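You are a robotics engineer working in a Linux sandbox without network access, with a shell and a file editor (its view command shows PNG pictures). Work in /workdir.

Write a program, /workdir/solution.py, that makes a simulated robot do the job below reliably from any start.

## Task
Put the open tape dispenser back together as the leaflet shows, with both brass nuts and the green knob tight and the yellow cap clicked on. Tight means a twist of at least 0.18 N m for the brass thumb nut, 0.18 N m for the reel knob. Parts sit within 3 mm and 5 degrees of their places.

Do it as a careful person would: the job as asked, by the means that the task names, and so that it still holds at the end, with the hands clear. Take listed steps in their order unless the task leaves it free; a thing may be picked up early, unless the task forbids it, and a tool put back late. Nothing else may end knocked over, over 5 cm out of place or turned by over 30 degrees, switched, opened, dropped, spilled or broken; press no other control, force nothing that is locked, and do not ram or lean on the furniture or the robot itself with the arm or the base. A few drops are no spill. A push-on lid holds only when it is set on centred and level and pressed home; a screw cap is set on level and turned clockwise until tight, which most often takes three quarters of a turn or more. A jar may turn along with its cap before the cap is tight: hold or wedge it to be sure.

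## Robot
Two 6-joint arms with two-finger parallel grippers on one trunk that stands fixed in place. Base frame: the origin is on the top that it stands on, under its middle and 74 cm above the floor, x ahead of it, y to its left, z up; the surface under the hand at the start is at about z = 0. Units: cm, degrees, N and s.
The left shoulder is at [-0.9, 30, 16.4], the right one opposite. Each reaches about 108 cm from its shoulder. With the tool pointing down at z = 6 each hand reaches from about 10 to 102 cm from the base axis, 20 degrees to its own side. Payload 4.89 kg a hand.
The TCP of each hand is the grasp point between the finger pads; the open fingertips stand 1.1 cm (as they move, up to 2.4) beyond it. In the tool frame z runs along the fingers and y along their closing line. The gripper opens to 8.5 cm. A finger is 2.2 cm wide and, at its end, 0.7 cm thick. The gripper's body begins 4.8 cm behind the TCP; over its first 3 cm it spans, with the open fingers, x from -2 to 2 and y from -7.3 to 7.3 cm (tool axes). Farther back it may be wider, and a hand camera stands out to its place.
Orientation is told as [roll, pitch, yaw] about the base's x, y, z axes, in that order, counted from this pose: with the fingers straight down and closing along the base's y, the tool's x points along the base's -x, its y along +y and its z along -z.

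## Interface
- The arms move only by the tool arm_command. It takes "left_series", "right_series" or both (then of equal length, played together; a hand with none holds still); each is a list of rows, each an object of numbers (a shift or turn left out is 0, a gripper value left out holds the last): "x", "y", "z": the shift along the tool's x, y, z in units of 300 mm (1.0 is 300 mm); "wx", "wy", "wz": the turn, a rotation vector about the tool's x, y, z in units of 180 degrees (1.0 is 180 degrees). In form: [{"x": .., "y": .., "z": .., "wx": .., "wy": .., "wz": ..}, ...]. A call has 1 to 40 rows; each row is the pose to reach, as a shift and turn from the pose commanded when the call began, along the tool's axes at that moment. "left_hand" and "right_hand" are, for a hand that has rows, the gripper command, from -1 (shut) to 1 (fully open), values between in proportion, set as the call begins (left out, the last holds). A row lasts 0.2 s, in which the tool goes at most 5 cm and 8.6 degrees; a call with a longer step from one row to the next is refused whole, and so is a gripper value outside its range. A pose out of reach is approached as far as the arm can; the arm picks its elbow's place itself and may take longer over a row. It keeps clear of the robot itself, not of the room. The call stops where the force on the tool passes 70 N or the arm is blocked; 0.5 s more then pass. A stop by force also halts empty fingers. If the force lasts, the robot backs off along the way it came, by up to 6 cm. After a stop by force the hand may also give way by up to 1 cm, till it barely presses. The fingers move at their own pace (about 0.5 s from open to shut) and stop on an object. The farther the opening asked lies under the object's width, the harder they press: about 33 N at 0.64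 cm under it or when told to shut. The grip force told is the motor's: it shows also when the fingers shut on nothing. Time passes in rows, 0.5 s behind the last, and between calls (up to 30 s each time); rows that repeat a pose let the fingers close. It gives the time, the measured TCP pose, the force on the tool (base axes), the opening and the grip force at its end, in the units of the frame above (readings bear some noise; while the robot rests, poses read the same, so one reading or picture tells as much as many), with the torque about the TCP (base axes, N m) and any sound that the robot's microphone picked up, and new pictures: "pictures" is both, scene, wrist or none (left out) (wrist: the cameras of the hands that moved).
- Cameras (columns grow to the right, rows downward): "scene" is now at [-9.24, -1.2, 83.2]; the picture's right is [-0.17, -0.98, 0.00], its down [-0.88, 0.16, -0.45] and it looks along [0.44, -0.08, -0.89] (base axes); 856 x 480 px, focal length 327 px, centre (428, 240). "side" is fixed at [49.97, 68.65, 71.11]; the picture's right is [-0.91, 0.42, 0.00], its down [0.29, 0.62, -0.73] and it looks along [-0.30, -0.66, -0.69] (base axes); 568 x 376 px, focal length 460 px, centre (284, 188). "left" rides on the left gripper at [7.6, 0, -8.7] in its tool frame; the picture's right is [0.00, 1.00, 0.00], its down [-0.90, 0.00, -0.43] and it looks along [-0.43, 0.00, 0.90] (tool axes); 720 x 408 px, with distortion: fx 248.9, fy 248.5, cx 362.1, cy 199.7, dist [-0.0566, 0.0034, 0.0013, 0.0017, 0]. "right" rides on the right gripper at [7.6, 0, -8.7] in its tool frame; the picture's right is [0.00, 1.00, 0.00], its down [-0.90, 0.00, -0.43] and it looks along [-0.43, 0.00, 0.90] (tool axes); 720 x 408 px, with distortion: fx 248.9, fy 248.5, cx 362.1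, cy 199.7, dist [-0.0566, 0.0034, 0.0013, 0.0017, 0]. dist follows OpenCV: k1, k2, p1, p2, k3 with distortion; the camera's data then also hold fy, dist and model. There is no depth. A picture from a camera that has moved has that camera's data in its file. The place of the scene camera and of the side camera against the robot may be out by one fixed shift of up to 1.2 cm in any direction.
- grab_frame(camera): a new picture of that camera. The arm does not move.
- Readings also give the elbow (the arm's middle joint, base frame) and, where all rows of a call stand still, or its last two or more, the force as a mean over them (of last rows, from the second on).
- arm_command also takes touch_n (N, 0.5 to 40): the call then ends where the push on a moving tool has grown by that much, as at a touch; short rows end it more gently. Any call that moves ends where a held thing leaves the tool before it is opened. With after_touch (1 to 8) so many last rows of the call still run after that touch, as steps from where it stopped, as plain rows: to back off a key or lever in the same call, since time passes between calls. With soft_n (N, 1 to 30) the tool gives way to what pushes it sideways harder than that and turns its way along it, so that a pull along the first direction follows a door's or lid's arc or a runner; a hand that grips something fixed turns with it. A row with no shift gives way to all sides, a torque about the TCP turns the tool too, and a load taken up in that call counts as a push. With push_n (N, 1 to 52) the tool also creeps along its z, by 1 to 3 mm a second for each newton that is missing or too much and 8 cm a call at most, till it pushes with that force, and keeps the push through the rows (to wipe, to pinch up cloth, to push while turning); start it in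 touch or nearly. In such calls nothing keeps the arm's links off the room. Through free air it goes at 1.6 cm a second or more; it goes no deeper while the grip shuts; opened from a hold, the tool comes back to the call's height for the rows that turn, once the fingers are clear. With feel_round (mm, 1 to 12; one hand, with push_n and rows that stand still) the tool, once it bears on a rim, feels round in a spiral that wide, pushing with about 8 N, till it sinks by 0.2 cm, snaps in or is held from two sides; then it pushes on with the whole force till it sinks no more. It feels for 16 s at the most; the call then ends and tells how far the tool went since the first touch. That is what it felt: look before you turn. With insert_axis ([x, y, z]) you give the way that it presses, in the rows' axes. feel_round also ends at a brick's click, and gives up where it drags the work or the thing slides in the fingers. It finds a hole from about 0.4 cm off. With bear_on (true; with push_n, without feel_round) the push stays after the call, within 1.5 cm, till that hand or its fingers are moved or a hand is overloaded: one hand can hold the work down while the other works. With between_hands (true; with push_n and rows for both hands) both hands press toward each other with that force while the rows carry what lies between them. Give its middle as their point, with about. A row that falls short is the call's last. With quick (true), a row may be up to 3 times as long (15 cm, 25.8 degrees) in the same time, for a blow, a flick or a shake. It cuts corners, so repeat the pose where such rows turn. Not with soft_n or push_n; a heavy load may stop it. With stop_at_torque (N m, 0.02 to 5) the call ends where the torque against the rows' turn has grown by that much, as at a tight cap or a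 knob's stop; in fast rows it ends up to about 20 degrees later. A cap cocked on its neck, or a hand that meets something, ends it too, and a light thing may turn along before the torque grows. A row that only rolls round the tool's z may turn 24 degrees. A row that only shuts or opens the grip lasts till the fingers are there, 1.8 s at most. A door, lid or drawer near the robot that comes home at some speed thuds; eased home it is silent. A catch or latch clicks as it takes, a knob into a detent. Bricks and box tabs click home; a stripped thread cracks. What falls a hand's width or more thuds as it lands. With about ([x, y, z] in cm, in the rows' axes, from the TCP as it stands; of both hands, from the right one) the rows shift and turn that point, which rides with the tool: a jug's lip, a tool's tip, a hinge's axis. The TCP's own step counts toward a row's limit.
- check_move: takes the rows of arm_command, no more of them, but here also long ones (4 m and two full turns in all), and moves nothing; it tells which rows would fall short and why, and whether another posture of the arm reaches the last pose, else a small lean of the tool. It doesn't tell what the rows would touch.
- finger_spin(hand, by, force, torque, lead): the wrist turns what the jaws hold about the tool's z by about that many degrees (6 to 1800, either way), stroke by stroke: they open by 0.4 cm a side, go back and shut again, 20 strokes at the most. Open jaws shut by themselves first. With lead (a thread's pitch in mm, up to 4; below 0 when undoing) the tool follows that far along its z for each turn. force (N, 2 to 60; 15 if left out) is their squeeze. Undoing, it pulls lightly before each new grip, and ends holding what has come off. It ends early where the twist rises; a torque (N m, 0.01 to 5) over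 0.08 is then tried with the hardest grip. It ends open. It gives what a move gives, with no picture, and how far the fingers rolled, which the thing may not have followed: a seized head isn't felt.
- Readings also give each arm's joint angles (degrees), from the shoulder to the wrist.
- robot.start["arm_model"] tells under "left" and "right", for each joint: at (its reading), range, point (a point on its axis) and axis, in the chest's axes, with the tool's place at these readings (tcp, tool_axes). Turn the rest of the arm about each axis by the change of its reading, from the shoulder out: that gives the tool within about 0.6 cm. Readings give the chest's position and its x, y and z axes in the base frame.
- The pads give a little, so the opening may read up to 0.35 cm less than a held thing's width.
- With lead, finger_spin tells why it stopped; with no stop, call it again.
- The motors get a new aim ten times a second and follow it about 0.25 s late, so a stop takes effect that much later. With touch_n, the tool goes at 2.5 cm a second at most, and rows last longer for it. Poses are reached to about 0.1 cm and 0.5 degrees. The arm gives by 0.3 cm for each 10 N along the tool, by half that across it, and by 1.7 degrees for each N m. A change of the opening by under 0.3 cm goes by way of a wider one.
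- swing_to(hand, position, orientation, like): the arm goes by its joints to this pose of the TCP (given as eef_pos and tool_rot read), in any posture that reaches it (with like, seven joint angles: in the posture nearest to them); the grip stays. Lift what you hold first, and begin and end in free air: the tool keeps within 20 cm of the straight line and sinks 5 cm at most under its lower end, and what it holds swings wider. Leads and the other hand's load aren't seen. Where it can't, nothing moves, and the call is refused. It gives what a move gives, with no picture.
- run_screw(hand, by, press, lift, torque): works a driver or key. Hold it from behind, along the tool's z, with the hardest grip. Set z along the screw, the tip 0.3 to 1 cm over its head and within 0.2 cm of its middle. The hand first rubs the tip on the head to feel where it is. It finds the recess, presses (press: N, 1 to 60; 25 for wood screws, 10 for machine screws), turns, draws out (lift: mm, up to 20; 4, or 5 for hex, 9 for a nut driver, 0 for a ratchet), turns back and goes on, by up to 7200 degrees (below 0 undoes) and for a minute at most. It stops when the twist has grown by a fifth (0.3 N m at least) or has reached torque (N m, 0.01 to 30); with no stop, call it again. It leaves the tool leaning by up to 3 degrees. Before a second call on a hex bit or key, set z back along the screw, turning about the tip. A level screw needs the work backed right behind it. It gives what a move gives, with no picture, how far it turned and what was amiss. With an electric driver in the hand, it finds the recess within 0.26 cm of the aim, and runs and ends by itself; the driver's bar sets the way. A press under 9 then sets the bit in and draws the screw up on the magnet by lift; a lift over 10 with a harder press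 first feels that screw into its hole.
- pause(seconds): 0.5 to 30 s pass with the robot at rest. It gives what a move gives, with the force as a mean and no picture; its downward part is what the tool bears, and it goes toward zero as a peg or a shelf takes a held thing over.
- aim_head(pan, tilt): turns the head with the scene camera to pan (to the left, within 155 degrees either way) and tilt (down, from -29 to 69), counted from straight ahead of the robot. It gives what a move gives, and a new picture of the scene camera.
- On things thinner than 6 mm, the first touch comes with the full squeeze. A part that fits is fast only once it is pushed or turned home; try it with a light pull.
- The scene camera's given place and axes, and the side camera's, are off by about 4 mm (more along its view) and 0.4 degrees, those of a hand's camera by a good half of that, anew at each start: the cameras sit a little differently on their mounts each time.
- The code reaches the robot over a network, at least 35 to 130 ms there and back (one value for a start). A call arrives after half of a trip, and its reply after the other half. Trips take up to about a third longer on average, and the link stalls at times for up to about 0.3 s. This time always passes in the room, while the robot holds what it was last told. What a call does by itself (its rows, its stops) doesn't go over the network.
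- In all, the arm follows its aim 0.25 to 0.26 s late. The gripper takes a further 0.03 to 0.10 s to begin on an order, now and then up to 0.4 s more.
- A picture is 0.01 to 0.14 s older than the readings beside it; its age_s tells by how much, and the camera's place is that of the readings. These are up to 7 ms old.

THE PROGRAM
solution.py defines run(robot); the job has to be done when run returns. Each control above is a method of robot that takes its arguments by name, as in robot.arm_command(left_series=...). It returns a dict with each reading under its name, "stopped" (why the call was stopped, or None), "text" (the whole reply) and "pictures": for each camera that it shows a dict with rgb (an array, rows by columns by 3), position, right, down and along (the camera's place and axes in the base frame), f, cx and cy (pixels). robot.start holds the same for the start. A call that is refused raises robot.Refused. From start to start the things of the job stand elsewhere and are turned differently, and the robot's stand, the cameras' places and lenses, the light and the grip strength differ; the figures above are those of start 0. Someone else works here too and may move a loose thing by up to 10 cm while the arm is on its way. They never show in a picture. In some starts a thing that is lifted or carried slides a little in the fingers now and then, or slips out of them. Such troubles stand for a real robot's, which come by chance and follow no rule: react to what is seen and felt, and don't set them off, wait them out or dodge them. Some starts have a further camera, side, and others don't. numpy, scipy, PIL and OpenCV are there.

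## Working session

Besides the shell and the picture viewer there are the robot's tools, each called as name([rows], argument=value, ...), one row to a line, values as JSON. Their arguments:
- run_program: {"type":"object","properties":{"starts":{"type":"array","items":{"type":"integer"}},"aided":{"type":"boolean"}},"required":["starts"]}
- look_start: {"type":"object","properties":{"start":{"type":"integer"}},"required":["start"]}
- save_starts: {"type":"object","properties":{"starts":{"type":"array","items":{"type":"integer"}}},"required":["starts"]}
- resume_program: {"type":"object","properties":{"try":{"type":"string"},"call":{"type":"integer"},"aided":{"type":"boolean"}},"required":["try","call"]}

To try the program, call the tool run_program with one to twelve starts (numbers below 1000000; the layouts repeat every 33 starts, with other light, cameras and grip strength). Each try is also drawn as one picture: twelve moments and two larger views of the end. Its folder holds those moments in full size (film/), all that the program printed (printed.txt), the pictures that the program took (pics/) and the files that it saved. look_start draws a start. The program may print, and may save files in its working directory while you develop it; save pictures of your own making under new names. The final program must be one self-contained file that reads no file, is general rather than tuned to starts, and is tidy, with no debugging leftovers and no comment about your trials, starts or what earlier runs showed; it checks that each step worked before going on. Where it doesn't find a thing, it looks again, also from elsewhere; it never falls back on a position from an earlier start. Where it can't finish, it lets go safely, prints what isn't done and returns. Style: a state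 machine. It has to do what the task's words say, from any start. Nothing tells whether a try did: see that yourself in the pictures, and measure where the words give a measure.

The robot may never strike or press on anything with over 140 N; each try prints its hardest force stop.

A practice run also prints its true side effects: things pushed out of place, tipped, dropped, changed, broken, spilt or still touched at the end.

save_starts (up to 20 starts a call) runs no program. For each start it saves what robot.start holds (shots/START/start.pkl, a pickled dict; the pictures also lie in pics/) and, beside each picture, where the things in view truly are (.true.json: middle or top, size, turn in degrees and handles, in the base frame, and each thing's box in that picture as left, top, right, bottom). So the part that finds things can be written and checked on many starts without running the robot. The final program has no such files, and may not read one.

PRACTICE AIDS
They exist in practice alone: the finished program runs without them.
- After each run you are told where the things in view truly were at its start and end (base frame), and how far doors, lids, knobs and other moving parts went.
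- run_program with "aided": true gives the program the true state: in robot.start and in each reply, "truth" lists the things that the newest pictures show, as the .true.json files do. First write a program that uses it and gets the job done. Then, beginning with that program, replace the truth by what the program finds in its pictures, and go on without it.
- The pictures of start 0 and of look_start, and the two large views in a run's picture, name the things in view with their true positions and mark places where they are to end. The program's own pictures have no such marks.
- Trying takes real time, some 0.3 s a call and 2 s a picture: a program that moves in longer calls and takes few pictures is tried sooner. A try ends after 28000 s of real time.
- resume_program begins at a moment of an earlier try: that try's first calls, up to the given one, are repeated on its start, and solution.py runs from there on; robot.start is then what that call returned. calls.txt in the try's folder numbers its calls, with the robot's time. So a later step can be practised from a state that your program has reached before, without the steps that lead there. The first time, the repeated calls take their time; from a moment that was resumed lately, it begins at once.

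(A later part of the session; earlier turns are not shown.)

View /workdir/pics/a.png

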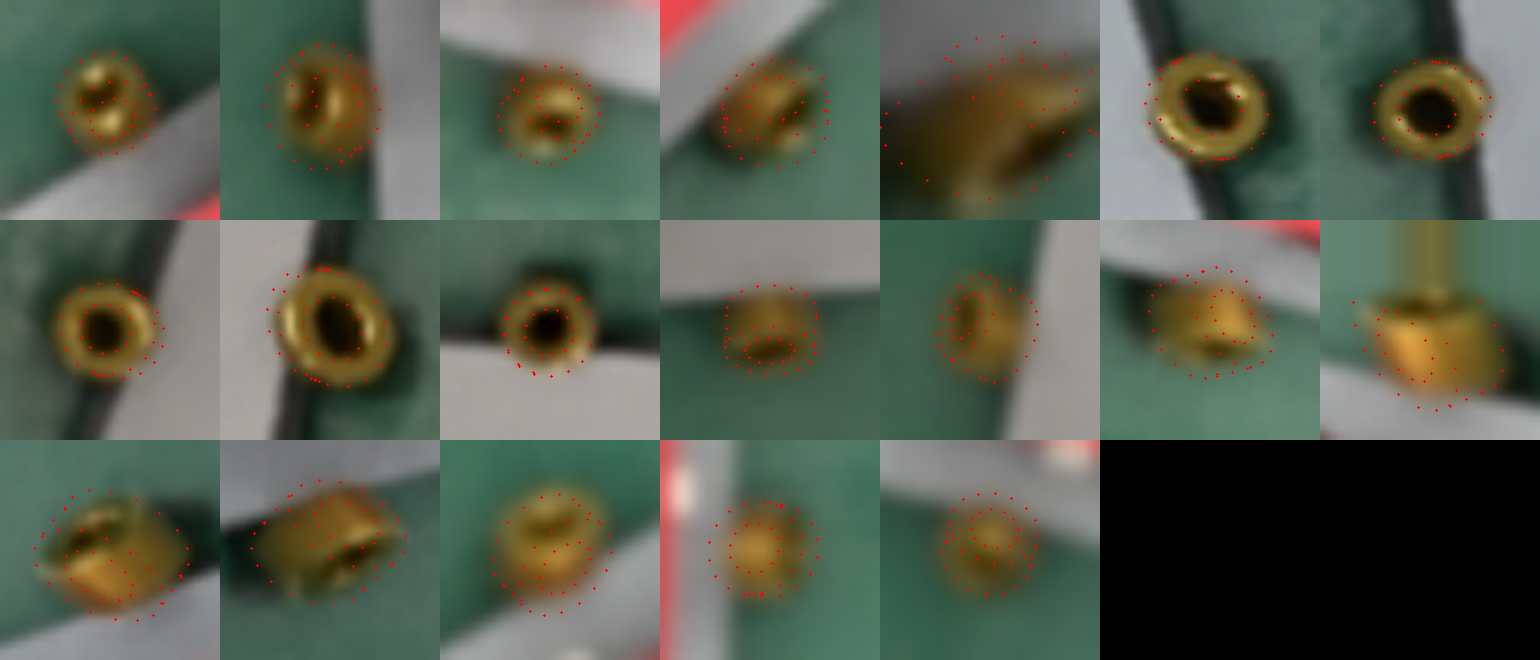

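```bash
cd /workdir && wc -l src/*.py dev/*.py && cat src/a_head.py src/b_body.py src/c_view.py
```

```text
    38 src/a_head.py
   118 src/b_body.py
    93 src/c_view.py
   170 src/d_fit.py
   109 src/e_things.py
    51 src/f_plan.py
   174 src/g_find.py
    94 src/m_rig.py
   122 src/n_motion.py
     1 dev/T10.py
    47 dev/base.py
    42 dev/cover.py
    27 dev/fake.py
    78 dev/g1.py
    21 dev/g10.py
    25 dev/g2.py
    11 dev/g3.py
    18 dev/g4.py
    20 dev/g5.py
     8 dev/g6.py
    15 dev/g7.py
    11 dev/g8.py
     7 dev/g9.py
    20 dev/k1.py
    10 dev/k2.py
     9 dev/k3.py
    53 dev/lib.py
    10 dev/mont.py
    10 dev/p1.py
     8 dev/p2.py
     9 dev/p3.py
     6 dev/p4.py
    21 dev/p5.py
    13 dev/p6.py
    13 dev/p7.py
    31 dev/rec.py
    12 dev/t1.py
    24 dev/t10.py
    14 dev/t11.py
    15 dev/t12.py
    18 dev/t13.py
    32 dev/t2.py
    29 dev/t3.py
    21 dev/t4.py
    23 dev/t5.py
    21 dev/t6.py
    10 dev/t7.py
    16 dev/t8.py
    17 dev/t9.py
    29 dev/util.py
    10 dev/v.py
    80 dev/x.py
  1884 total
"""Reassembles the open tape dispenser with two arms and their hand cameras.

Lengths are in cm, forces in N, and angles in radians unless a name says degrees.
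"""
import contextlib
import functools
import itertools
from dataclasses import dataclass, field

import cv2
import numpy as np
from scipy import ndimage, optimize
from scipy.spatial.transform import Rotation

UP = np.array([0.0, 0.0, 1.0])
DEG = np.pi / 180


def unit(v):
    return v / np.maximum(np.linalg.norm(v, axis=-1, keepdims=True), 1e-9)


def turn(rotvec):
    return Rotation.from_rotvec(rotvec).as_matrix()


def angle_between(a, b):
    return Rotation.from_matrix(a.T @ b).magnitude()


def wrap(angle):
    return (angle + np.pi) % (2 * np.pi) - np.pi


def heading(angle):
    return np.stack([np.cos(angle), np.sin(angle), np.zeros_like(angle)], -1)


# ---------------------------------------------------------------- the robot's shape

HANDS = ("left", "right")
MIRROR = {"left": np.array([1.0, 1, 1]), "right": np.array([1.0, -1, 1])}
POINTING_DOWN = np.diag([-1.0, 1, -1])
SHOULDER = np.array([6.0, 42.0, 16.4])
UPPER_ARM, FOREARM, WRIST_OFFSET, WRIST_LINK, WRIST_TO_TCP = 42.5, 39.2, 13.35, 10.0, 24.2
FULL_OPENING = 8.5
CAMERA_PLACE = np.array([7.6, 0.0, -8.7])


def other(hand):
    return HANDS[1 - HANDS.index(hand)]


def tool_axes(yaw, tilt=0.0):
    """Tool axes; a positive tilt leans the fingers away from the camera's side."""
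    return turn(yaw * UP) @ turn([0, -tilt, 0]) @ POINTING_DOWN


def fingertip(opening):
    """How far the fingertips stand beyond the TCP."""
    return np.sqrt(5.75 ** 2 - (opening / 2 - 0.57) ** 2) - 3.3


def stance_of(hand, tcp, axes):
    """Arm coordinates of a pose: azimuth, reach and height of the wrist, and three wrist angles."""
    x, z = axes[:, 0] * MIRROR[hand], axes[:, 2] * MIRROR[hand]
    wrist = tcp * MIRROR[hand] - WRIST_TO_TCP * z - SHOULDER
    reach = np.sqrt(max(wrist[0] ** 2 + wrist[1] ** 2 - WRIST_OFFSET ** 2, 1.0))
    azimuth = np.arctan2(wrist[1], wrist[0]) + np.arctan2(WRIST_OFFSET, reach)
    ahead, aside = heading(azimuth), heading(azimuth + np.pi / 2)
    pitch = np.pi / 2 - np.arctan2(z @ ahead, -z[2])
    link = np.sin(pitch) * ahead + np.cos(pitch) * UP
    roll = np.arctan2(np.cross(z, link) @ x, -link @ x)
    return np.array([azimuth, reach, wrist[2], pitch, np.arcsin(np.clip(z @ aside, -1, 1)), roll])


def pose_of(hand, stance):
    azimuth, reach, height, pitch, lean, roll = stance
    ahead, aside = heading(azimuth), heading(azimuth + np.pi / 2)
    link = np.sin(pitch) * ahead + np.cos(pitch) * UP
    z = np.cos(lean) * (np.cos(pitch) * ahead - np.sin(pitch) * UP) + np.sin(lean) * aside
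    x = np.sin(roll) * np.cross(z, link) - np.cos(roll) * link
    tcp = SHOULDER + reach * ahead - WRIST_OFFSET * aside + height * UP + WRIST_TO_TCP * z
    x, z = x * MIRROR[hand], z * MIRROR[hand]
    return tcp * MIRROR[hand], np.stack([x, np.cross(z, x), z], 1)


def arm_bend(stance):
    """Shoulder and elbow angles of a stance."""
    _, reach, height, pitch = stance[:4]
    out, up = reach - WRIST_LINK * np.sin(pitch), height - WRIST_LINK * np.cos(pitch)
    cosine = (out ** 2 + up ** 2 - UPPER_ARM ** 2 - FOREARM ** 2) / (2 * UPPER_ARM * FOREARM)
    elbow = np.arccos(np.clip(cosine, -1, 1))
    return np.arctan2(out, up) - np.arctan2(FOREARM * np.sin(elbow), UPPER_ARM + FOREARM * np.cos(elbow)), elbow


def in_range(stance):
    shoulder, elbow = arm_bend(stance)
    return (22 * DEG < elbow < 155 * DEG and shoulder > -85 * DEG and abs(stance[0]) < 165 * DEG
            and abs(stance[4]) < 62 * DEG and abs(stance[5]) < 168 * DEG)


def rod(a, b, radius, count):
    """A row of balls (x, y, z, radius) from a to b."""
    return np.column_stack([np.linspace(a, b, count), np.full(count, radius)])


HAND_BALLS = np.array([[0, 0, 0.8, 1.7], [0, 1.8, -2, 2.2], [0, -1.8, -2, 2.2], [0, 3.8, -5.5, 2.8],
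                       [0, -3.8, -5.5, 2.8], [0, 0, -9, 4.6], [0, 0, -14, 4.2], [0, 0, -19, 4.0],
                       [8.0, 0, -9.8, 3.0], [-4.2, 0, -8.8, 2.4]])
HEAD_POLE = np.vstack([[[0, 0, 1.5, 3.4], [0, 0, 4.6, 3.4]], rod([-9, 0, 9], [-1, 0, 9], 2.5, 4),
                       rod([-2, 0, 10], [-19, 0, 85], 1.6, 26)])


def arm_balls(hand, stance):
    """Balls that cover an arm, in three groups: foot and upper arm, forearm, wrist and hand."""
    azimuth, reach, height, pitch = stance[:4]
    ahead, aside = heading(azimuth), heading(azimuth + np.pi / 2)
    shoulder = arm_bend(stance)[0]
    elbow = SHOULDER + UPPER_ARM * (np.sin(shoulder) * ahead + np.cos(shoulder) * UP)
    wrist = SHOULDER + reach * ahead + height * UP
    knuckle = wrist - WRIST_LINK * (np.sin(pitch) * ahead + np.cos(pitch) * UP)
    upper = np.vstack([[[*SHOULDER[:2], 0, 7.8]], rod(SHOULDER - 11 * UP, SHOULDER + 2 * UP, 6.4, 4),
                       rod(SHOULDER - 5 * aside, SHOULDER - 15.5 * aside, 6.6, 4),
                       rod(SHOULDER - 13.8 * aside, elbow - 13.8 * aside, 5.4, 10),
                       rod(elbow - 15.5 * aside, elbow - 2 * aside, 6.6, 4)])
    fore = np.vstack([rod(elbow - 0.7 * aside, knuckle - 0.7 * aside, 4.4, 10),
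                      rod(knuckle + 2 * aside, knuckle - 9 * aside, 4.4, 4)])
    lower = rod(knuckle - WRIST_OFFSET * aside, wrist - WRIST_OFFSET * aside, 4.6, 3)
    for group in (upper, fore, lower):
        group[:, :3] *= MIRROR[hand]
    tcp, axes = pose_of(hand, stance)
    gripper = np.column_stack([tcp + HAND_BALLS[:, :3] @ axes.T, HAND_BALLS[:, 3]])
    return upper, fore, np.vstack([lower, gripper])


def gap(a, b):
    """The least distance between two sets of balls."""
    return (np.linalg.norm(a[:, None, :3] - b[None, :, :3], axis=2) - a[:, None, 3] - b[None, :, 3]).min()


def gripper_boxes(opening):
    """Boxes (low corner, high corner) in tool axes that cover the fingers, then the rest of the hand."""
    inner, tip = opening / 2, fingertip(opening)
    finger = [([-1.1, inner, tip - 3.8], [1.1, inner + 0.75, tip]),
              ([-1.1, inner, tip - 3.8], [1.1, inner + 1.1, tip - 1.7]),
              ([-1.3, inner, tip - 4.5], [1.3, inner + 1.9, tip - 3.3]),
              ([-1.3, inner, tip - 6.0], [1.3, inner + 3.1, tip - 4.0]),
              ([-2.0, inner, tip - 6.0], [2.0, inner + 1.4, tip - 3.9]),
              ([-2.0, min(inner, 2.0), -9.3], [2.0, max(6.3, inner + 3.1), tip - 6.0])]
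    boxes = finger + [([lo[0], -hi[1], lo[2]], [hi[0], -lo[1], hi[2]]) for lo, hi in finger]
    boxes += [([-3.8, -3.8, -20], [3.8, 3.8, -6.3]), ([-5.8, -2.2, -11], [-3.8, 2.2, -6.8]),
              ([3.8, -2.2, -12.5], [10.2, 2.2, -7.6])]
    return np.array(boxes, float)


# ---------------------------------------------------------------- pictures

def edge_directions(colour):
    """For each pixel the doubled angle of its edge's normal, as a vector that is longer where it is distinct."""
    across, down = (cv2.Sobel(colour, cv2.CV_32F, *order, scale=1 / 8) for order in ((1, 0), (0, 1)))
    doubled = np.stack([(across ** 2 - down ** 2).sum(2), 2 * (across * down).sum(2)], -1)
    floor = 5.0 ** 2 + (0.03 * colour.sum(2)) ** 2 / 3
    return doubled / ((across ** 2 + down ** 2).sum(2) + floor)[..., None]


def doubled_angle(normals):
    return np.stack([normals[..., 0] ** 2 - normals[..., 1] ** 2, 2 * normals[..., 0] * normals[..., 1]], -1)


class View:
    """One picture of a hand camera. `mount` is that camera's shared correction: shift and turn."""

    def __init__(self, hand, picture, mount, opening, robot_balls):
        self.hand, self.mount, self.rgb = hand, mount, picture["rgb"]
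        self.given_place = np.array(picture["position"], float)
        axes = np.stack([picture["right"], picture["down"], picture["along"]], 1)
        self.given_axes = Rotation.from_matrix(axes).as_matrix()
        self.focal = np.array([picture["f"], picture.get("fy", picture["f"])])
        self.centre = np.array([picture["cx"], picture["cy"]])
        self.dist = np.array(picture.get("dist", np.zeros(5)))
        self.size = np.array(self.rgb.shape[1::-1])
        self.colour = cv2.GaussianBlur(self.rgb.astype(np.float32), (0, 0), 0.6)
        self.clear = self._unblocked(opening, robot_balls)
        self.grain = edge_directions(self.colour) * self.clear[..., None]

    def frame(self, mount=None):
        mount = self.mount if mount is None else mount
        return self.given_place + self.given_axes @ mount[:3], self.given_axes @ turn(mount[3:])

    @property
    def place(self):
        return self.frame()[0]

    def _pixels(self, local):
        depth = np.maximum(local[..., 2], 0.5)
        x, y = local[..., 0] / depth, local[..., 1] / depth
        k1, k2, p1, p2, k3 = self.dist
        r2 = np.minimum(x * x + y * y, 6.0)
        radial = 1 + r2 * (k1 + r2 * (k2 + r2 * k3))
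        bent = np.stack([x * radial + 2 * p1 * x * y + p2 * (r2 + 2 * x * x),
                         y * radial + 2 * p2 * x * y + p1 * (r2 + 2 * y * y)], -1)
        return np.where(local[..., 2:] > 0.5, bent * self.focal + self.centre, -1000.0)

    def project(self, points, mount=None):
        place, axes = self.frame(mount)
        return self._pixels((points - place) @ axes)

    def rays(self, pixels):
        matrix = np.array([[self.focal[0], 0, self.centre[0]], [0, self.focal[1], self.centre[1]], [0, 0, 1]])
        flat = cv2.undistortPointsIter(np.array(pixels, float).reshape(-1, 1, 2), matrix, self.dist, None, None,
                                       (cv2.TERM_CRITERIA_COUNT, 20, 0))[:, 0]
        return unit(np.column_stack([flat, np.ones(len(flat))])) @ self.frame()[1].T

    def on_plane(self, pixels, height):
        rays, place = self.rays(pixels), self.place
        return place + rays * ((height - place[2]) / np.minimum(rays[:, 2], -1e-3))[:, None]

    def _unblocked(self, opening, robot_balls):
        """Mask of the pixels that neither the gripper nor an arm covers."""
        blocked = np.zeros(self.rgb.shape[:2], np.uint8)
        to_camera = np.array([[0, 1, 0], [-0.903, 0, -0.43], [-0.43, 0, 0.903]])
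        corners = np.indices((2, 2, 2)).reshape(3, -1).T
        for low, high in gripper_boxes(opening)[:-2]:
            low[2] = max(low[2], -9.0)
            local = (low + corners * (high - low) - CAMERA_PLACE) @ to_camera.T
            cv2.fillConvexPoly(blocked, cv2.convexHull(self._pixels(local).astype(np.int32)), 1)
        blocked = cv2.dilate(blocked, np.ones((13, 13), np.uint8))
        coarse = np.stack(np.meshgrid(np.arange(2, self.size[0], 4), np.arange(2, self.size[1], 4)), -1)
        offsets = robot_balls[:, :3] - self.given_place
        along = self.rays(coarse) @ offsets.T
        hit = ((along > 0) & ((offsets ** 2).sum(1) - along ** 2 < (robot_balls[:, 3] + 0.3) ** 2)).any(1)
        blocked |= cv2.resize(hit.reshape(coarse.shape[:2]).astype(np.uint8), tuple(self.size))
        blocked[:3] = blocked[-3:] = blocked[:, :3] = blocked[:, -3:] = 1
        return blocked == 0

    def sees(self, pixels):
        column, row = np.moveaxis(np.clip(np.rint(pixels), 0, self.size - 1).astype(int), -1, 0)
        return self.clear[row, column]

    def sample(self, pixels, image=None):
        """Interpolated values of an image (the colours, if none is given) at these pixels."""
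        image = self.colour if image is None else image
        flat = pixels.astype(np.float32).reshape(-1, 2)
        padded = np.vstack([flat, np.zeros((-len(flat) % 256, 2), np.float32)]).reshape(-1, 256, 2)
        values = cv2.remap(image, padded, None, cv2.INTER_LINEAR, borderMode=cv2.BORDER_REPLICATE)
        return values.reshape(-1, *image.shape[2:])[:len(flat)].reshape(*pixels.shape[:-1], *image.shape[2:])
```

```bash
cd /workdir && cat src/d_fit.py src/e_things.py
```

```text
# ---------------------------------------------------------------- fitting shapes to pictures

class Shape:
    """A thing in its own frame.

    Its bulk is posts (x, y, radius, foot, top) and blocks (low corner, high corner);
    its edges are the posts' sides, level circles (x, y, z, radius) and lines (start, end).
    """

    def __init__(self, posts=(), circles=(), lines=(), blocks=(), spacing=0.3):
        self.posts, self.blocks = np.reshape(posts, (-1, 5)), np.reshape(blocks, (-1, 2, 3))
        self.spacing = spacing
        points, tangents = [np.zeros((0, 3))], [np.zeros((0, 3))]
        for x, y, z, radius in circles:
            angles = np.linspace(0, 2 * np.pi, int(np.clip(2 * np.pi * radius / spacing, 12, 48)), endpoint=False)
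            points.append([x, y, z] + radius * heading(angles))
            tangents.append(heading(angles + np.pi / 2))
        for start, end in np.reshape(lines, (-1, 2, 3)):
            points.append(self._spread(start, end))
            tangents.append(np.tile(unit(end - start), (len(points[-1]), 1)))
        self.points, self.tangents = np.vstack(points), np.vstack(tangents)

    def _spread(self, start, end):
        count = int(np.clip(np.linalg.norm(end - start) / self.spacing, 1, 20))
        return start + (end - start) * (np.arange(count)[:, None] + 0.5) / count

    def distance(self, points):
        """How far each point is from the bulk; below 0 inside it."""
        x, y, radius, foot, top = self.posts.T[:, :, None]
        beyond = np.stack([np.hypot(points[:, 0] - x, points[:, 1] - y) - radius,
                           np.maximum(points[:, 2] - top, foot - points[:, 2])], -1)
        boxed = np.maximum(self.blocks[:, :1] - points, points - self.blocks[:, 1:])
        return np.vstack([np.linalg.norm(out.clip(0), axis=2) + out.max(2).clip(None, 0)
                          for out in (beyond, boxed)]).min(0)

    def hides(self, points, eye):
        """Which of these points the bulk covers from the eye."""
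        ray = np.where(np.abs(eye - points) < 1e-6, 1e-6, eye - points)
        faces = np.sort([(self.blocks[:, :1] + 0.03 - points) / ray, (self.blocks[:, 1:] - 0.03 - points) / ray], axis=0)
        boxed = faces[0].max(2).clip(0) < faces[1].min(2).clip(None, 1)
        x, y, radius, foot, top = self.posts.T[:, :, None]
        ends = np.sort([(foot + 0.03 - points[:, 2]) / ray[:, 2], (top - 0.03 - points[:, 2]) / ray[:, 2]], axis=0).clip(0, 1)
        dx, dy = points[:, 0] - x, points[:, 1] - y
        nearest = np.clip(-(dx * ray[:, 0] + dy * ray[:, 1]) / np.maximum((ray[:, :2] ** 2).sum(1), 1e-9), *ends)
        inside = np.hypot(dx + nearest * ray[:, 0], dy + nearest * ray[:, 1]) < radius - 0.03
        return (inside & (ends[1] > ends[0])).any(0) | boxed.any(0)

    def outline(self, eye):
        """Points on the edges that show from the eye, and the edges' directions there."""
        points, tangents = [self.points], [self.tangents]
        for x, y, radius, foot, top in self.posts:
            away = np.hypot(eye[0] - x, eye[1] - y)
            if away > 1.5 * radius and top - foot > 0.5:
                sides = heading(np.arctan2(eye[1] - y, eye[0] - x) + np.arccos(radius / away) * np.array([1, -1]))
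                for side in radius * sides:
                    points.append(self._spread(side + [x, y, foot], side + [x, y, top]))
                    tangents.append(np.tile(UP, (len(points[-1]), 1)))
        points, tangents = np.vstack(points), np.vstack(tangents)
        seen = ~self.hides(points, eye)
        return points[seen], tangents[seen]


class Body:
    """A shape at a place. `slack` tells how far a fit may shift and turn it along its own axes."""

    def __init__(self, shape, origin, axes=np.eye(3), slack=(1, 1, 0, 0, 0, 0)):
        self.shape, self.origin, self.axes = shape, np.array(origin, float), np.array(axes, float)
        self.slack = np.array(slack, float)

    def local(self, points):
        return (points - self.origin) @ self.axes

    def world(self, points):
        return self.origin + np.asarray(points) @ self.axes.T

    def distance(self, points):
        return self.shape.distance(self.local(points))

    def edges(self, view, others=()):
        """The points of its outline that a view can see, with their pixels and the edges' normals there."""
        points, tangents = self.shape.outline(self.local(view.place))
        points, tangents = self.world(points), tangents @ self.axes.T
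        pixels = view.project(points)
        along = view.project(points + 0.05 * tangents) - pixels
        seen = view.sees(pixels) & (np.linalg.norm(along, axis=1) > 0.06)
        for other in others:
            if other is not self:
                seen &= ~other.shape.hides(other.local(points), other.local(view.place))
        return points[seen], pixels[seen], unit(along[seen, ::-1] * [1, -1])


def nearest_edges(view, pixels, normals, reach):
    """How far along each normal the picture has an edge, and how distinct that is (0 to 1)."""
    steps = np.arange(-reach - 1, reach + 1.1, 0.5)
    line = pixels[:, None] + steps[:, None] * normals[:, None]
    aside = 0.5 * normals[:, None, ::-1] * [1, -1]
    profile = (view.sample(line + aside) + view.sample(line - aside)) / 2
    slope, steps = np.linalg.norm(profile[:, 2:] - profile[:, :-2], axis=2), steps[1:-1]
    inner = slope[:, 1:-1]
    peaks = (inner >= slope[:, 2:]) * (inner > slope[:, :-2]) * inner * np.exp(-1.4 * (steps[1:-1] / reach) ** 2)
    best, each = peaks.argmax(1) + 1, np.arange(len(pixels))
    before, peak, after = slope[each, best - 1], slope[each, best], slope[each, best + 1]
    offset = steps[best] + np.clip(0.25 * (before - after) / np.minimum(before - 2 * peak + after, -1e-6), -0.5, 0.5)
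    return offset, (peaks.max(1) > 0) * peak ** 2 / (peak ** 2 + 10.0 ** 2)


MOUNT_SLACK = np.array([0.3, 0.3, 0.5, 0.3 * DEG, 0.3 * DEG, 0.3 * DEG])


def adjust(bodies, views, reaches=(4, 3, 2, 1.5, 1.5), others=(), calibrate=()):
    """Moves the bodies, and the camera mounts of the hands in `calibrate`, till the outlines lie on edges."""
    slack = np.concatenate([body.slack for body in bodies] + [MOUNT_SLACK] * len(calibrate))
    mounts = [next(view.mount for view in views if view.hand == hand) for hand in calibrate]
    moved = np.concatenate([np.zeros(6 * len(bodies)), *mounts]) / np.maximum(slack, 1e-9)
    for reach in reaches:
        blocks, misses, weights = [], [], []
        for (index, body), view in itertools.product(enumerate(bodies), views):
            points, pixels, normals = body.edges(view, others)
            if len(points) < 6:
                continue
            miss, weight = nearest_edges(view, pixels, normals, reach)
            shift = ((view.project(points[:, None] + 0.01 * np.eye(3)) - pixels[:, None]) * normals[:, None]).sum(2) / 0.01
            block = np.zeros((len(points), len(slack)))
            block[:, 6 * index:6 * index + 6] = np.hstack([shift @ body.axes,
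                                                           np.cross(points - body.origin, shift) @ body.axes])
            if view.hand in calibrate:
                first = 6 * (len(bodies) + calibrate.index(view.hand))
                block[:, first:first + 6] = -np.hstack([shift @ view.given_axes,
                                                        np.cross(points - view.place, shift) @ view.given_axes])
            blocks.append(block * slack), misses.append(miss), weights.append(weight)
        if not blocks:
            return
        block, miss, weight = np.vstack(blocks), np.concatenate(misses), np.concatenate(weights)
        step = np.zeros(len(slack))
        for scale in np.geomspace(reach, max(reach / 5, 0.35), 4):
            robust = weight / (1 + ((miss - block @ step) / scale) ** 2)
            step = np.linalg.solve(block.T @ (block * robust[:, None]) + np.eye(len(slack)),
                                   block.T @ (robust * miss) - moved)
        moved += step
        changes = (step * slack).reshape(-1, 6)
        for body, change in zip(bodies, changes):
            body.origin, body.axes = body.world(change[:3]), body.axes @ turn(change[3:])
        for mount, change in zip(mounts, changes[len(bodies):]):
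            mount += change


def likeness(body, views, others=(), shifts=None):
    """How well edges run along a body's visible outline (up to 1); with shifts of the body, for each of them."""
    tried = np.zeros((1, 3)) if shifts is None else shifts
    total, count = np.zeros(len(tried)), 5
    for view in views:
        points, pixels, normals = body.edges(view, others)
        if len(points):
            gradient = (view.project(points[:, None] + 0.1 * np.eye(3)) - pixels[:, None]) / 0.1
            shifted = pixels + np.tensordot(tried, gradient, (1, 1))
            total += (view.sample(shifted, view.grain) * doubled_angle(normals)).sum((1, 2))
            count += len(points)
    return total[0] / count if shifts is None else total / count


def snap(body, views, shifts, others=()):
    """Moves a body by the best of these shifts and returns its likeness there."""
    scores = likeness(body, views, others, shifts)
    body.origin = body.origin + shifts[scores.argmax()]
    return scores.max()


def level_shifts(reach, step):
    steps = np.arange(-reach, reach + step / 2, step)
    return np.array([(x, y, 0) for x in steps for y in steps if np.hypot(x, y) < 1.1 * reach])


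# ---------------------------------------------------------------- the dispenser and its surroundings

def rectangle(half_x, half_y, z, trim=0.0):
    corners = np.array([[half_x, half_y, z], [-half_x, half_y, z], [-half_x, -half_y, z], [half_x, -half_y, z]])
    return [(a + trim * unit(b - a), b - trim * unit(b - a)) for a, b in zip(corners, np.roll(corners, -1, 0))]


def turned(steps, rims):
    """A round shape from its steps (radius, foot, top) and its rims (height, radius)."""
    return Shape([(0, 0, *step) for step in steps], [(0, 0, *rim) for rim in rims])


def tube(radius, height, bore):
    return turned([(radius, 0, height)], itertools.product((0, height), (radius, bore)))


@dataclass(frozen=True, eq=False)
class Kind:
    """One sort of part, standing on its foot."""
    name: str
    shape: Shape
    radius: float
    height: float
    width: float            # between the pads
    hold: float             # height of the fingertips over its foot
    face: tuple             # radius and height of a ring on its plainest upper face
    tone: tuple             # that face's colour, as `tone` gives it
    spread: tuple = (0.45, 0.15, 0.15)
    rolls: bool = True      # it can come to rest on its side
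    one_way: bool = False   # its two ends differ

    @property
    def middle(self):
        return self.height / 2 * UP


BUSH = Kind("bush", tube(0.8, 0.9, 0.43), 0.8, 0.9, 1.6, 0.2, (0.62, 0.9), (4.8, 0.1, -0.5), (0.6, 0.15, 0.3))
PINCH = Kind("pinch roller", tube(1.19, 3.0, 0.43), 1.19, 3.0, 2.4, 1.0, (0.9, 3.0), (4.7, -0.3, 0.38), (0.6, 0.25, 0.2))
FEED = Kind("feed roller", tube(1.16, 3.0, 0.43), 1.16, 3.0, 2.36, 1.0, (0.8, 3.0), (5.3, 0, 0))
SLEEVE = Kind("sleeve", tube(0.77, 4.0, 0.34), 0.77, 4.0, 1.55, 1.6, (0.55, 4.0), (4.2, -0.04, -0.03))
BAR = Kind("bridge bar", Shape([], [(0, y, 0.6, radius) for y, radius in ((-5.6, 0.35), (-1.23, 0.44), (1.23, 0.44), (5.6, 0.35))],
                               rectangle(1.3, 6.8, 0.6, trim=0.2), [([-1.3, -6.8, 0], [1.3, 6.8, 0.6])]),
           6.9, 0.6, 2.6, -0.2, (0.6, 0.6), (4.7, 1.0, 0.08), (0.45, 0.35, 0.2), rolls=False)
NUT = Kind("thumb nut", tube(1.25, 1.5, 0.35), 1.25, 1.5, 2.55, 0.4, (0.8, 1.5), (4.8, 0.17, -0.72), (0.6, 0.17, 0.35))
SPOOL = Kind("guide spool", turned([(1.3, 3.3, 3.9), (0.85, 0.6, 3.3), (1.3, 0, 0.6)], itertools.product((0, 3.9), (1.3, 0.43))),
             1.3, 3.9, 2.6, 0.3, (0.85, 3.9), (5.35, 0, -0.02))
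CAP = Kind("cap", turned([(0.8, 0, 1.2), (0.55, 1.2, 1.5)], [(1.2, 0.8), (0, 0.8), (0, 0.39)]),
           0.8, 1.5, 1.6, 0.35, (0.35, 1.5), (4.9, 0.2, -0.98), (0.45, 0.15, 0.25), one_way=True)
HUB = Kind("reel hub", turned([(1.29, 2.43, 4.6), (3.53, 2.14, 2.43), (3.75, 1.24, 2.14), (4.58, 0.95, 1.24), (1.29, 0, 0.95)],
                              [(4.6, 1.29), (4.6, 0.43), (2.43, 3.53), (1.24, 4.58)]),
           4.58, 4.6, 2.58, 2.75, (3.0, 1.24), (4.33, 0, 0), rolls=False, one_way=True)
ROLL = Kind("tape roll", turned([(5.27, 0, 2.0)], [(2.0, 5.25), (2.0, 3.83), (0, 5.27)]),
            5.27, 2.0, 1.6, 1.2, (4.7, 2.0), (4.8, 1.0, 0.18), (0.45, 0.35, 0.2), rolls=False)
FLANGE = Kind("reel flange", turned([(1.95, 0.3, 1.5), (4.6, 0, 0.3)], [(1.5, 1.92), (1.5, 1.33), (0.3, 4.6)]),
              4.6, 1.5, 3.94, 0.55, (3.2, 0.3), (4.95, -0.02, 0.03), rolls=False, one_way=True)
KNOB = Kind("reel knob", tube(1.71, 1.6, 0.44), 1.71, 1.6, 3.5, 0.4, (1.1, 1.6), (4.65, -0.75, -0.43), (0.45, 0.3, 0.13))


@dataclass(frozen=True)
class Shaft:
    """A shaft or stud, in the frame of the case."""
    name: str
    x: float
    y: float
    radius: float
    tip: float


PLATE, CASE_RIM = 5.0, 4.55
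PINCH_SHAFT, FEED_SHAFT = Shaft("pinch shaft", -7.8, 1.23, 0.39, 9.55), Shaft("feed shaft", -7.8, -1.23, 0.39, 9.55)
PINCH_STUD, FEED_STUD = Shaft("pinch-side stud", -7.8, 5.6, 0.29, 10.9), Shaft("feed-side stud", -7.8, -5.6, 0.29, 10.9)
GUIDE, SPINDLE = Shaft("guide shaft", -2.6, -5.0, 0.39, 9.85), Shaft("spindle", 5.0, 1.4, 0.39, 11.1)
SHAFTS = (PINCH_SHAFT, FEED_SHAFT, PINCH_STUD, FEED_STUD, GUIDE, SPINDLE)
ROW = Shaft("row of shafts", -7.8, 0.0, 0.0, 10.9)
CASE = Shape([(shaft.x, shaft.y, shaft.radius, PLATE, shaft.tip - 0.16) for shaft in SHAFTS],
             [(shaft.x, shaft.y, shaft.tip, 0.08 + 0.4 * shaft.radius) for shaft in SHAFTS]
             + [(shaft.x, shaft.y, PLATE, shaft.radius) for shaft in SHAFTS],
             rectangle(10.68, 7.6, CASE_RIM, trim=1.0),
             [([-10.2, -7.15, 0], [10.2, 7.15, PLATE]), ([-10.68, -7.6, 0], [10.68, 7.6, CASE_RIM])])


@dataclass(frozen=True)
class Step:
    """One step of the leaflet: a part goes down a shaft till its foot is at the height of its seat."""
    kind: Kind
    shaft: Shaft
    seat: float
    pitch_mm: float = 0.0

    def __str__(self):
        return f"{self.kind.name} on the {self.shaft.name}"


STEPS = (Step(BUSH, PINCH_SHAFT, PLATE), Step(BUSH, FEED_SHAFT, PLATE), Step(PINCH, PINCH_SHAFT, 5.9),
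         Step(FEED, FEED_SHAFT, 5.9), Step(SLEEVE, PINCH_STUD, PLATE), Step(SLEEVE, FEED_STUD, PLATE),
         Step(BAR, ROW, 9.0), Step(NUT, PINCH_STUD, 9.6, 1.0), Step(NUT, FEED_STUD, 9.6, 1.0),
         Step(SPOOL, GUIDE, PLATE), Step(CAP, GUIDE, 8.97), Step(HUB, SPINDLE, PLATE), Step(ROLL, SPINDLE, 6.25),
         Step(FLANGE, SPINDLE, 8.25), Step(KNOB, SPINDLE, 9.7, 1.25))

TRAY_TOP, BAR_REST, BIN_TOP = 0.8, 2.0, 13.0
TRAY = Shape([(1.0, y, 0.3, TRAY_TOP, 2.3) for y in (3.0, 8.6)], [], rectangle(10.0, 12.5, TRAY_TOP, trim=0.5),
             [([-10, -12.5, 0], [10, 12.5, TRAY_TOP])] + [([4.9, y - 0.5, 0], [8.7, y + 0.5, BAR_REST]) for y in (-3.4, 3.4)])
LEAFLET_RISE = np.array([np.cos(54 * DEG), 0, np.sin(54 * DEG)])
LEAFLET = Shape([], [], [([0, y, 0], [0, y + 14, 0]) for y in (-21, -7, 7)]
                + [([0, y, 0], [0, y, 0] + 20 * LEAFLET_RISE) for y in (-21, 21)],
                [([x, -21, 0], [20, 21, z]) for x, _, z in np.arange(0.3, 33.5, 1.0)[:, None] * LEAFLET_RISE]
                + [([20, -150, 0], [40, 150, 150])])
```

```bash
cd /workdir && cat src/f_plan.py src/g_find.py
```

```text
# ---------------------------------------------------------------- the bench from above

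CELL = 0.25
GRID = np.stack(np.meshgrid(np.arange(-6, 68, CELL), np.arange(-70, 76, CELL), indexing="ij"), -1)


def peaks(image, apart, count):
    """The cells of the highest local maxima of a plan."""
    rows, columns = np.nonzero(image == ndimage.maximum_filter(image, 2 * int(apart / CELL) + 1))
    best = np.argsort(-image[rows, columns])[:count]
    return list(zip(rows[best], columns[best]))


def mean_over(image, points, weights=1.0):
    """For each cell of a plan, the weighted mean of the plan at these offsets from it."""
    half = int(np.abs(points[:, :2]).max() / CELL) + 4
    kernel = np.zeros((2 * half + 1, 2 * half + 1), np.float32)
    np.add.at(kernel, tuple(np.rint(points[:, :2].T / CELL).astype(int) + half), weights / len(points))
    kernel = cv2.GaussianBlur(kernel, (0, 0), 0.5 + half / 70)
    return cv2.filter2D(image.astype(np.float32), -1, kernel, borderType=cv2.BORDER_CONSTANT)


class Plan:
    """The views laid over one another at a height: what lies at that height is sharp, and glare is outvoted."""

    def __init__(self, views, height):
        points = np.dstack([GRID, np.broadcast_to(height, GRID.shape[:2])])
        layers = np.full((len(views), *GRID.shape[:2], 3), 999, np.float32)
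        grain = np.zeros(GRID.shape, np.float32)
        for layer, view in zip(layers, views):
            offsets = points - view.place
            steep = np.hypot(offsets[..., 0], offsets[..., 1]) < -1.4 * offsets[..., 2]
            pixels = view.project(points[steep])
            layer[steep] = np.where(view.sees(pixels)[:, None], view.sample(pixels), 999)
            grain += edge_directions(layer) * (ndimage.maximum_filter(layer[..., 0], 3) < 999)[..., None]
        self.count = (layers[..., 0] < 999).sum(0)
        self.grain = grain / (self.count[..., None] + 0.5).astype(np.float32)
        middle = np.stack([np.maximum(self.count - 1, 0) // 2, self.count // 2])[..., None]
        self.colour = np.take_along_axis(np.sort(layers, axis=0), middle, 0).mean(0) * (self.count > 0)[..., None]

    def match(self, shape, level, yaws=(0.0,)):
        """For each cell, how well a shape's edges near its own height `level` fit there at best, and at which yaw."""
        flat = (np.abs(shape.points[:, 2] - level) < 0.35) & (np.abs(shape.tangents[:, 2]) < 0.1)
        scores = []
        for yaw in yaws:
            points, tangents = (each[flat] @ turn(yaw * UP).T for each in (shape.points, shape.tangents))
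            normals = doubled_angle(tangents[:, :2] * [1, -1])
            scores.append(sum(mean_over(self.grain[..., k], points, normals[:, k]) for k in range(2)))
        return np.max(scores, axis=0), np.take(yaws, np.argmax(scores, axis=0))


# ---------------------------------------------------------------- finding things

FLAT_SLACK = (1, 1, 0, 0, 0, 0.1)
RING = heading(np.arange(12) * 30 * DEG)


def find_flat(shape, level, plan, views, yaws, count, flips=(0.0,), others=()):
    """The best place for a shape that stands on the bench and has straight edges at a known height."""
    score, yaw = plan.match(shape, level, yaws)
    bodies = [Body(shape, [*GRID[cell], 0], turn((yaw[cell] + flip) * UP), FLAT_SLACK)
              for cell in peaks(score, 1.5, count) for flip in flips]
    for body in bodies:
        adjust([body], views, (6, 4, 2.5, 1.5), others)
    return max(bodies, key=lambda body: likeness(body, views, others))


def find_case(shape, views):
    return find_flat(shape, CASE_RIM, Plan(views, CASE_RIM), views, np.arange(0, 180, 3) * DEG, 4, (0.0, np.pi))


def find_fixtures(views, case):
    """The tray, the leaflet with the wall behind it, and the blue bin if there is one."""
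    plan, yaws = Plan(views, TRAY_TOP / 2), np.arange(-21, 22, 1.5) * DEG
    fixtures = [find_flat(TRAY, TRAY_TOP, plan, views, yaws, 3, others=[case]),
                find_flat(LEAFLET, 0, plan, views, yaws, 10, others=[case])]
    red, green, blue = np.moveaxis(plan.colour, -1, 0)
    bulk = ndimage.binary_opening((blue > 1.5 * red) & (blue > 1.15 * green), np.ones((17, 17)))
    if bulk.any():
        low, high = GRID[bulk].min(0) - 1.5, GRID[bulk].max(0) + 1.5
        fixtures.append(Body(Shape(blocks=[([*low, 0], [*np.where(high > GRID[-1, -1], high + 15, high), BIN_TOP])]), np.zeros(3)))
    return fixtures


def tone(colour):
    """Brightness, red against green and blue against green, as logarithms."""
    red, green, blue = np.moveaxis(np.log(colour + 12), -1, 0)
    return np.stack([(red + green + blue) / 3, red - green, blue - green], -1)


def colour_fit(kind, colour, leeway=1.0):
    """From 1 for the colour of this kind of part down to 0."""
    return 1 / (1 + (((tone(colour) - kind.tone) / kind.spread) ** 2).sum(-1) ** 2 / (5 * leeway ** 4))


class Part(Body):
    """A part at a place."""

    def __init__(self, kind, centre, axes=np.eye(3)):
        super().__init__(kind.shape, centre - axes @ kind.middle, axes, (1, 1, 0, 0, 0, 0.1 * (kind is BAR)))
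        self.kind, self.score = kind, 0.0
        if self.tipped:
            self.slack = np.array([0.3, 1, 1, 0.2, 0.2, 0])

    @classmethod
    def resting(cls, kind, place, floor, yaw=0.0, tilt=0.0):
        rise = kind.height / 2 * abs(np.cos(tilt)) + kind.radius * np.sin(tilt)
        return cls(kind, np.array([*place[:2], floor + rise]), turn(yaw * UP) @ turn([0, tilt, 0]))

    @property
    def centre(self):
        return self.world(self.kind.middle)

    @property
    def tilt(self):
        return np.arccos(np.clip(self.axes[2, 2], -1, 1))

    @property
    def tipped(self):
        return 8 * DEG < self.tilt < 172 * DEG

    def rate(self, views, others):
        """Notes and returns how much the pictures look like this part, by its edges and its colour."""
        radius, height = self.kind.face
        ring = self.world(radius * RING + height * UP)
        if self.tilt > 60 * DEG:
            ring = self.centre + 0.4 * RING + 0.7 * self.kind.radius * UP
        colours = [np.zeros((0, 3))]
        for view in views:
            pixels = view.project(ring)
            hidden = np.any([body.shape.hides(body.local(ring), body.local(view.place)) for body in others], axis=0)
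            colours.append(view.sample(pixels)[view.sees(pixels) & ~hidden])
        colours = np.vstack(colours)
        fit = colour_fit(self.kind, np.median(colours, axis=0), 1.3 if self.tipped else 1.0) if len(colours) else 0.0
        self.score = likeness(self, views, others) - 0.4 * (1 - fit)
        return self.score


class Scene:
    """Where the case, the fixtures and the loose parts are."""

    def __init__(self, case, fixtures):
        self.case, self.fixtures, self.parts = case, fixtures, []

    def bodies(self, near, reach, without=None):
        """The case, the fixtures, and the loose parts near a place."""
        return [self.case, *self.fixtures] + [part for part in self.parts if part is not without
                                              and np.linalg.norm((part.centre - near)[:2]) < reach + part.kind.radius]

    def floor(self, places):
        """The height of the bench, the tray or the case's plate at these places."""
        points = np.concatenate([places[..., :2], np.zeros_like(places[..., :1])], -1)
        on_tray, on_case = ((np.abs(body.local(points)[..., :2]) < body.shape.blocks[0, 1, :2]).all(-1)
                            for body in (self.fixtures[0], self.case))
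        return np.where(on_case, PLATE, np.where(on_tray, TRAY_TOP, 0.0))

    def stances(self, kind, place, yaw):
        """The ways in which a part could rest at a place, the likelier ones first."""
        floor, yaws = float(self.floor(place)), np.arange(12) * 30 * DEG
        if kind is BAR:
            yield [Part.resting(kind, place, foot, yaw) for foot in {floor, BAR_REST if floor == TRAY_TOP else floor}]
            return
        yield [Part.resting(kind, place, floor, 0, tilt) for tilt in (0, np.pi)[:1 + (kind is CAP)]]
        if kind.rolls:
            around = self.floor(place + np.hypot(kind.radius, kind.height / 2) * RING[:, :2])
            tipped = [Part.resting(kind, place, floor, each, np.pi / 2) for each in (yaws if kind.one_way else yaws / 2)]
            if np.ptp(around) == TRAY_TOP:
                tilts = (20, 42, 65) if kind.height < 2 else (78,)
                tipped += [Part.resting(kind, place, 0, each, tilt * DEG) for each in yaws for tilt in tilts]
            yield tipped

    def recognise(self, kind, place, yaw, views, reach=0.6):
        """The part of this kind, in whatever stance, that the views show best near a place."""
        views = [view for view in views if np.linalg.norm(view.place[:2] - place) < 1.3 * view.place[2]]
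        others, found = [self.case], []
        for guesses in self.stances(kind, place, yaw):
            scores = [snap(guess, views, level_shifts(reach, 0.15), others) for guess in guesses]
            for index in np.argsort(scores)[-3:]:
                adjust([guesses[index]], views, (2.5, 1.5, 1.5), others)
                guesses[index].rate(views, others)
                found.append(guesses[index])
            if max(part.score for part in found) > 0.62:
                break
        return max(found, key=lambda part: part.score)

    def find_parts(self, kinds, views):
        """Finds one loose part for each entry of `kinds`, as far as the views show them."""
        floor = self.floor(GRID)
        above = np.dstack([GRID, floor + 0.3]).reshape(-1, 3)[:, None].reshape(*floor.shape, 3)[::2, ::2].reshape(-1, 3)
        free = room_distance(above, [self.case, *self.fixtures[1:]]).reshape(floor[::2, ::2].shape) > 0.25
        free = np.kron(free, np.ones((2, 2)))[:floor.shape[0], :floor.shape[1]]
        plan_at = functools.lru_cache(maxsize=None)(lambda level: Plan(views, floor + level))
        candidates = []
        for kind in dict.fromkeys(kinds):
            radius, height = kind.face
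            outlines = [(kind.shape, height, height, radius, np.arange(0, 180, 5) * DEG if kind is BAR else (0.0,))]
            if kind.rolls:
                side = Shape(lines=rectangle(kind.height / 2, kind.radius, 0))
                outlines.append((side, 0, kind.radius, 0.4, np.arange(0, 180, 20) * DEG))
            places = []
            for shape, level, lift, radius, yaws in outlines:
                plan = plan_at(min((0.8, 1.5, 2.0, 3.0, 4.0), key=lambda each: abs(each - lift)))
                score, yaw = plan.match(shape, level, yaws)
                score = (score + 0.05) * mean_over(colour_fit(kind, plan.colour, 1.2), radius * RING) * free
                places += [(GRID[cell], yaw[cell]) for cell in peaks(score, 1.0, kinds.count(kind) + 2)
                           if all(np.linalg.norm(GRID[cell] - place) > 0.6 for place, _ in places)]
            candidates += [self.recognise(kind, place, yaw, views) for place, yaw in places]
        self.candidates = candidates
        self.parts, wanted = [], list(kinds)
        for part in sorted(candidates, key=lambda part: -part.score - 0.04 * min(part.kind.radius, 5)):
            if part.score > 0.25 and part.kind in wanted and not any(overlap(part, found) for found in self.parts):
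                self.parts.append(part)
                wanted.remove(part.kind)


def overlap(a, b):
    return any(one.kind is not ROLL and one.distance(two.centre[None] + [0, 0, 1] * np.arange(-2, 3)[:, None]).min() < 0.3
               for one, two in ((a, b), (b, a)))


def room_distance(points, bodies):
    """The distance of each point from the nearest of these bodies."""
    return np.min([body.distance(points) for body in bodies] + [np.full(len(points), 99.0)], axis=0)
```

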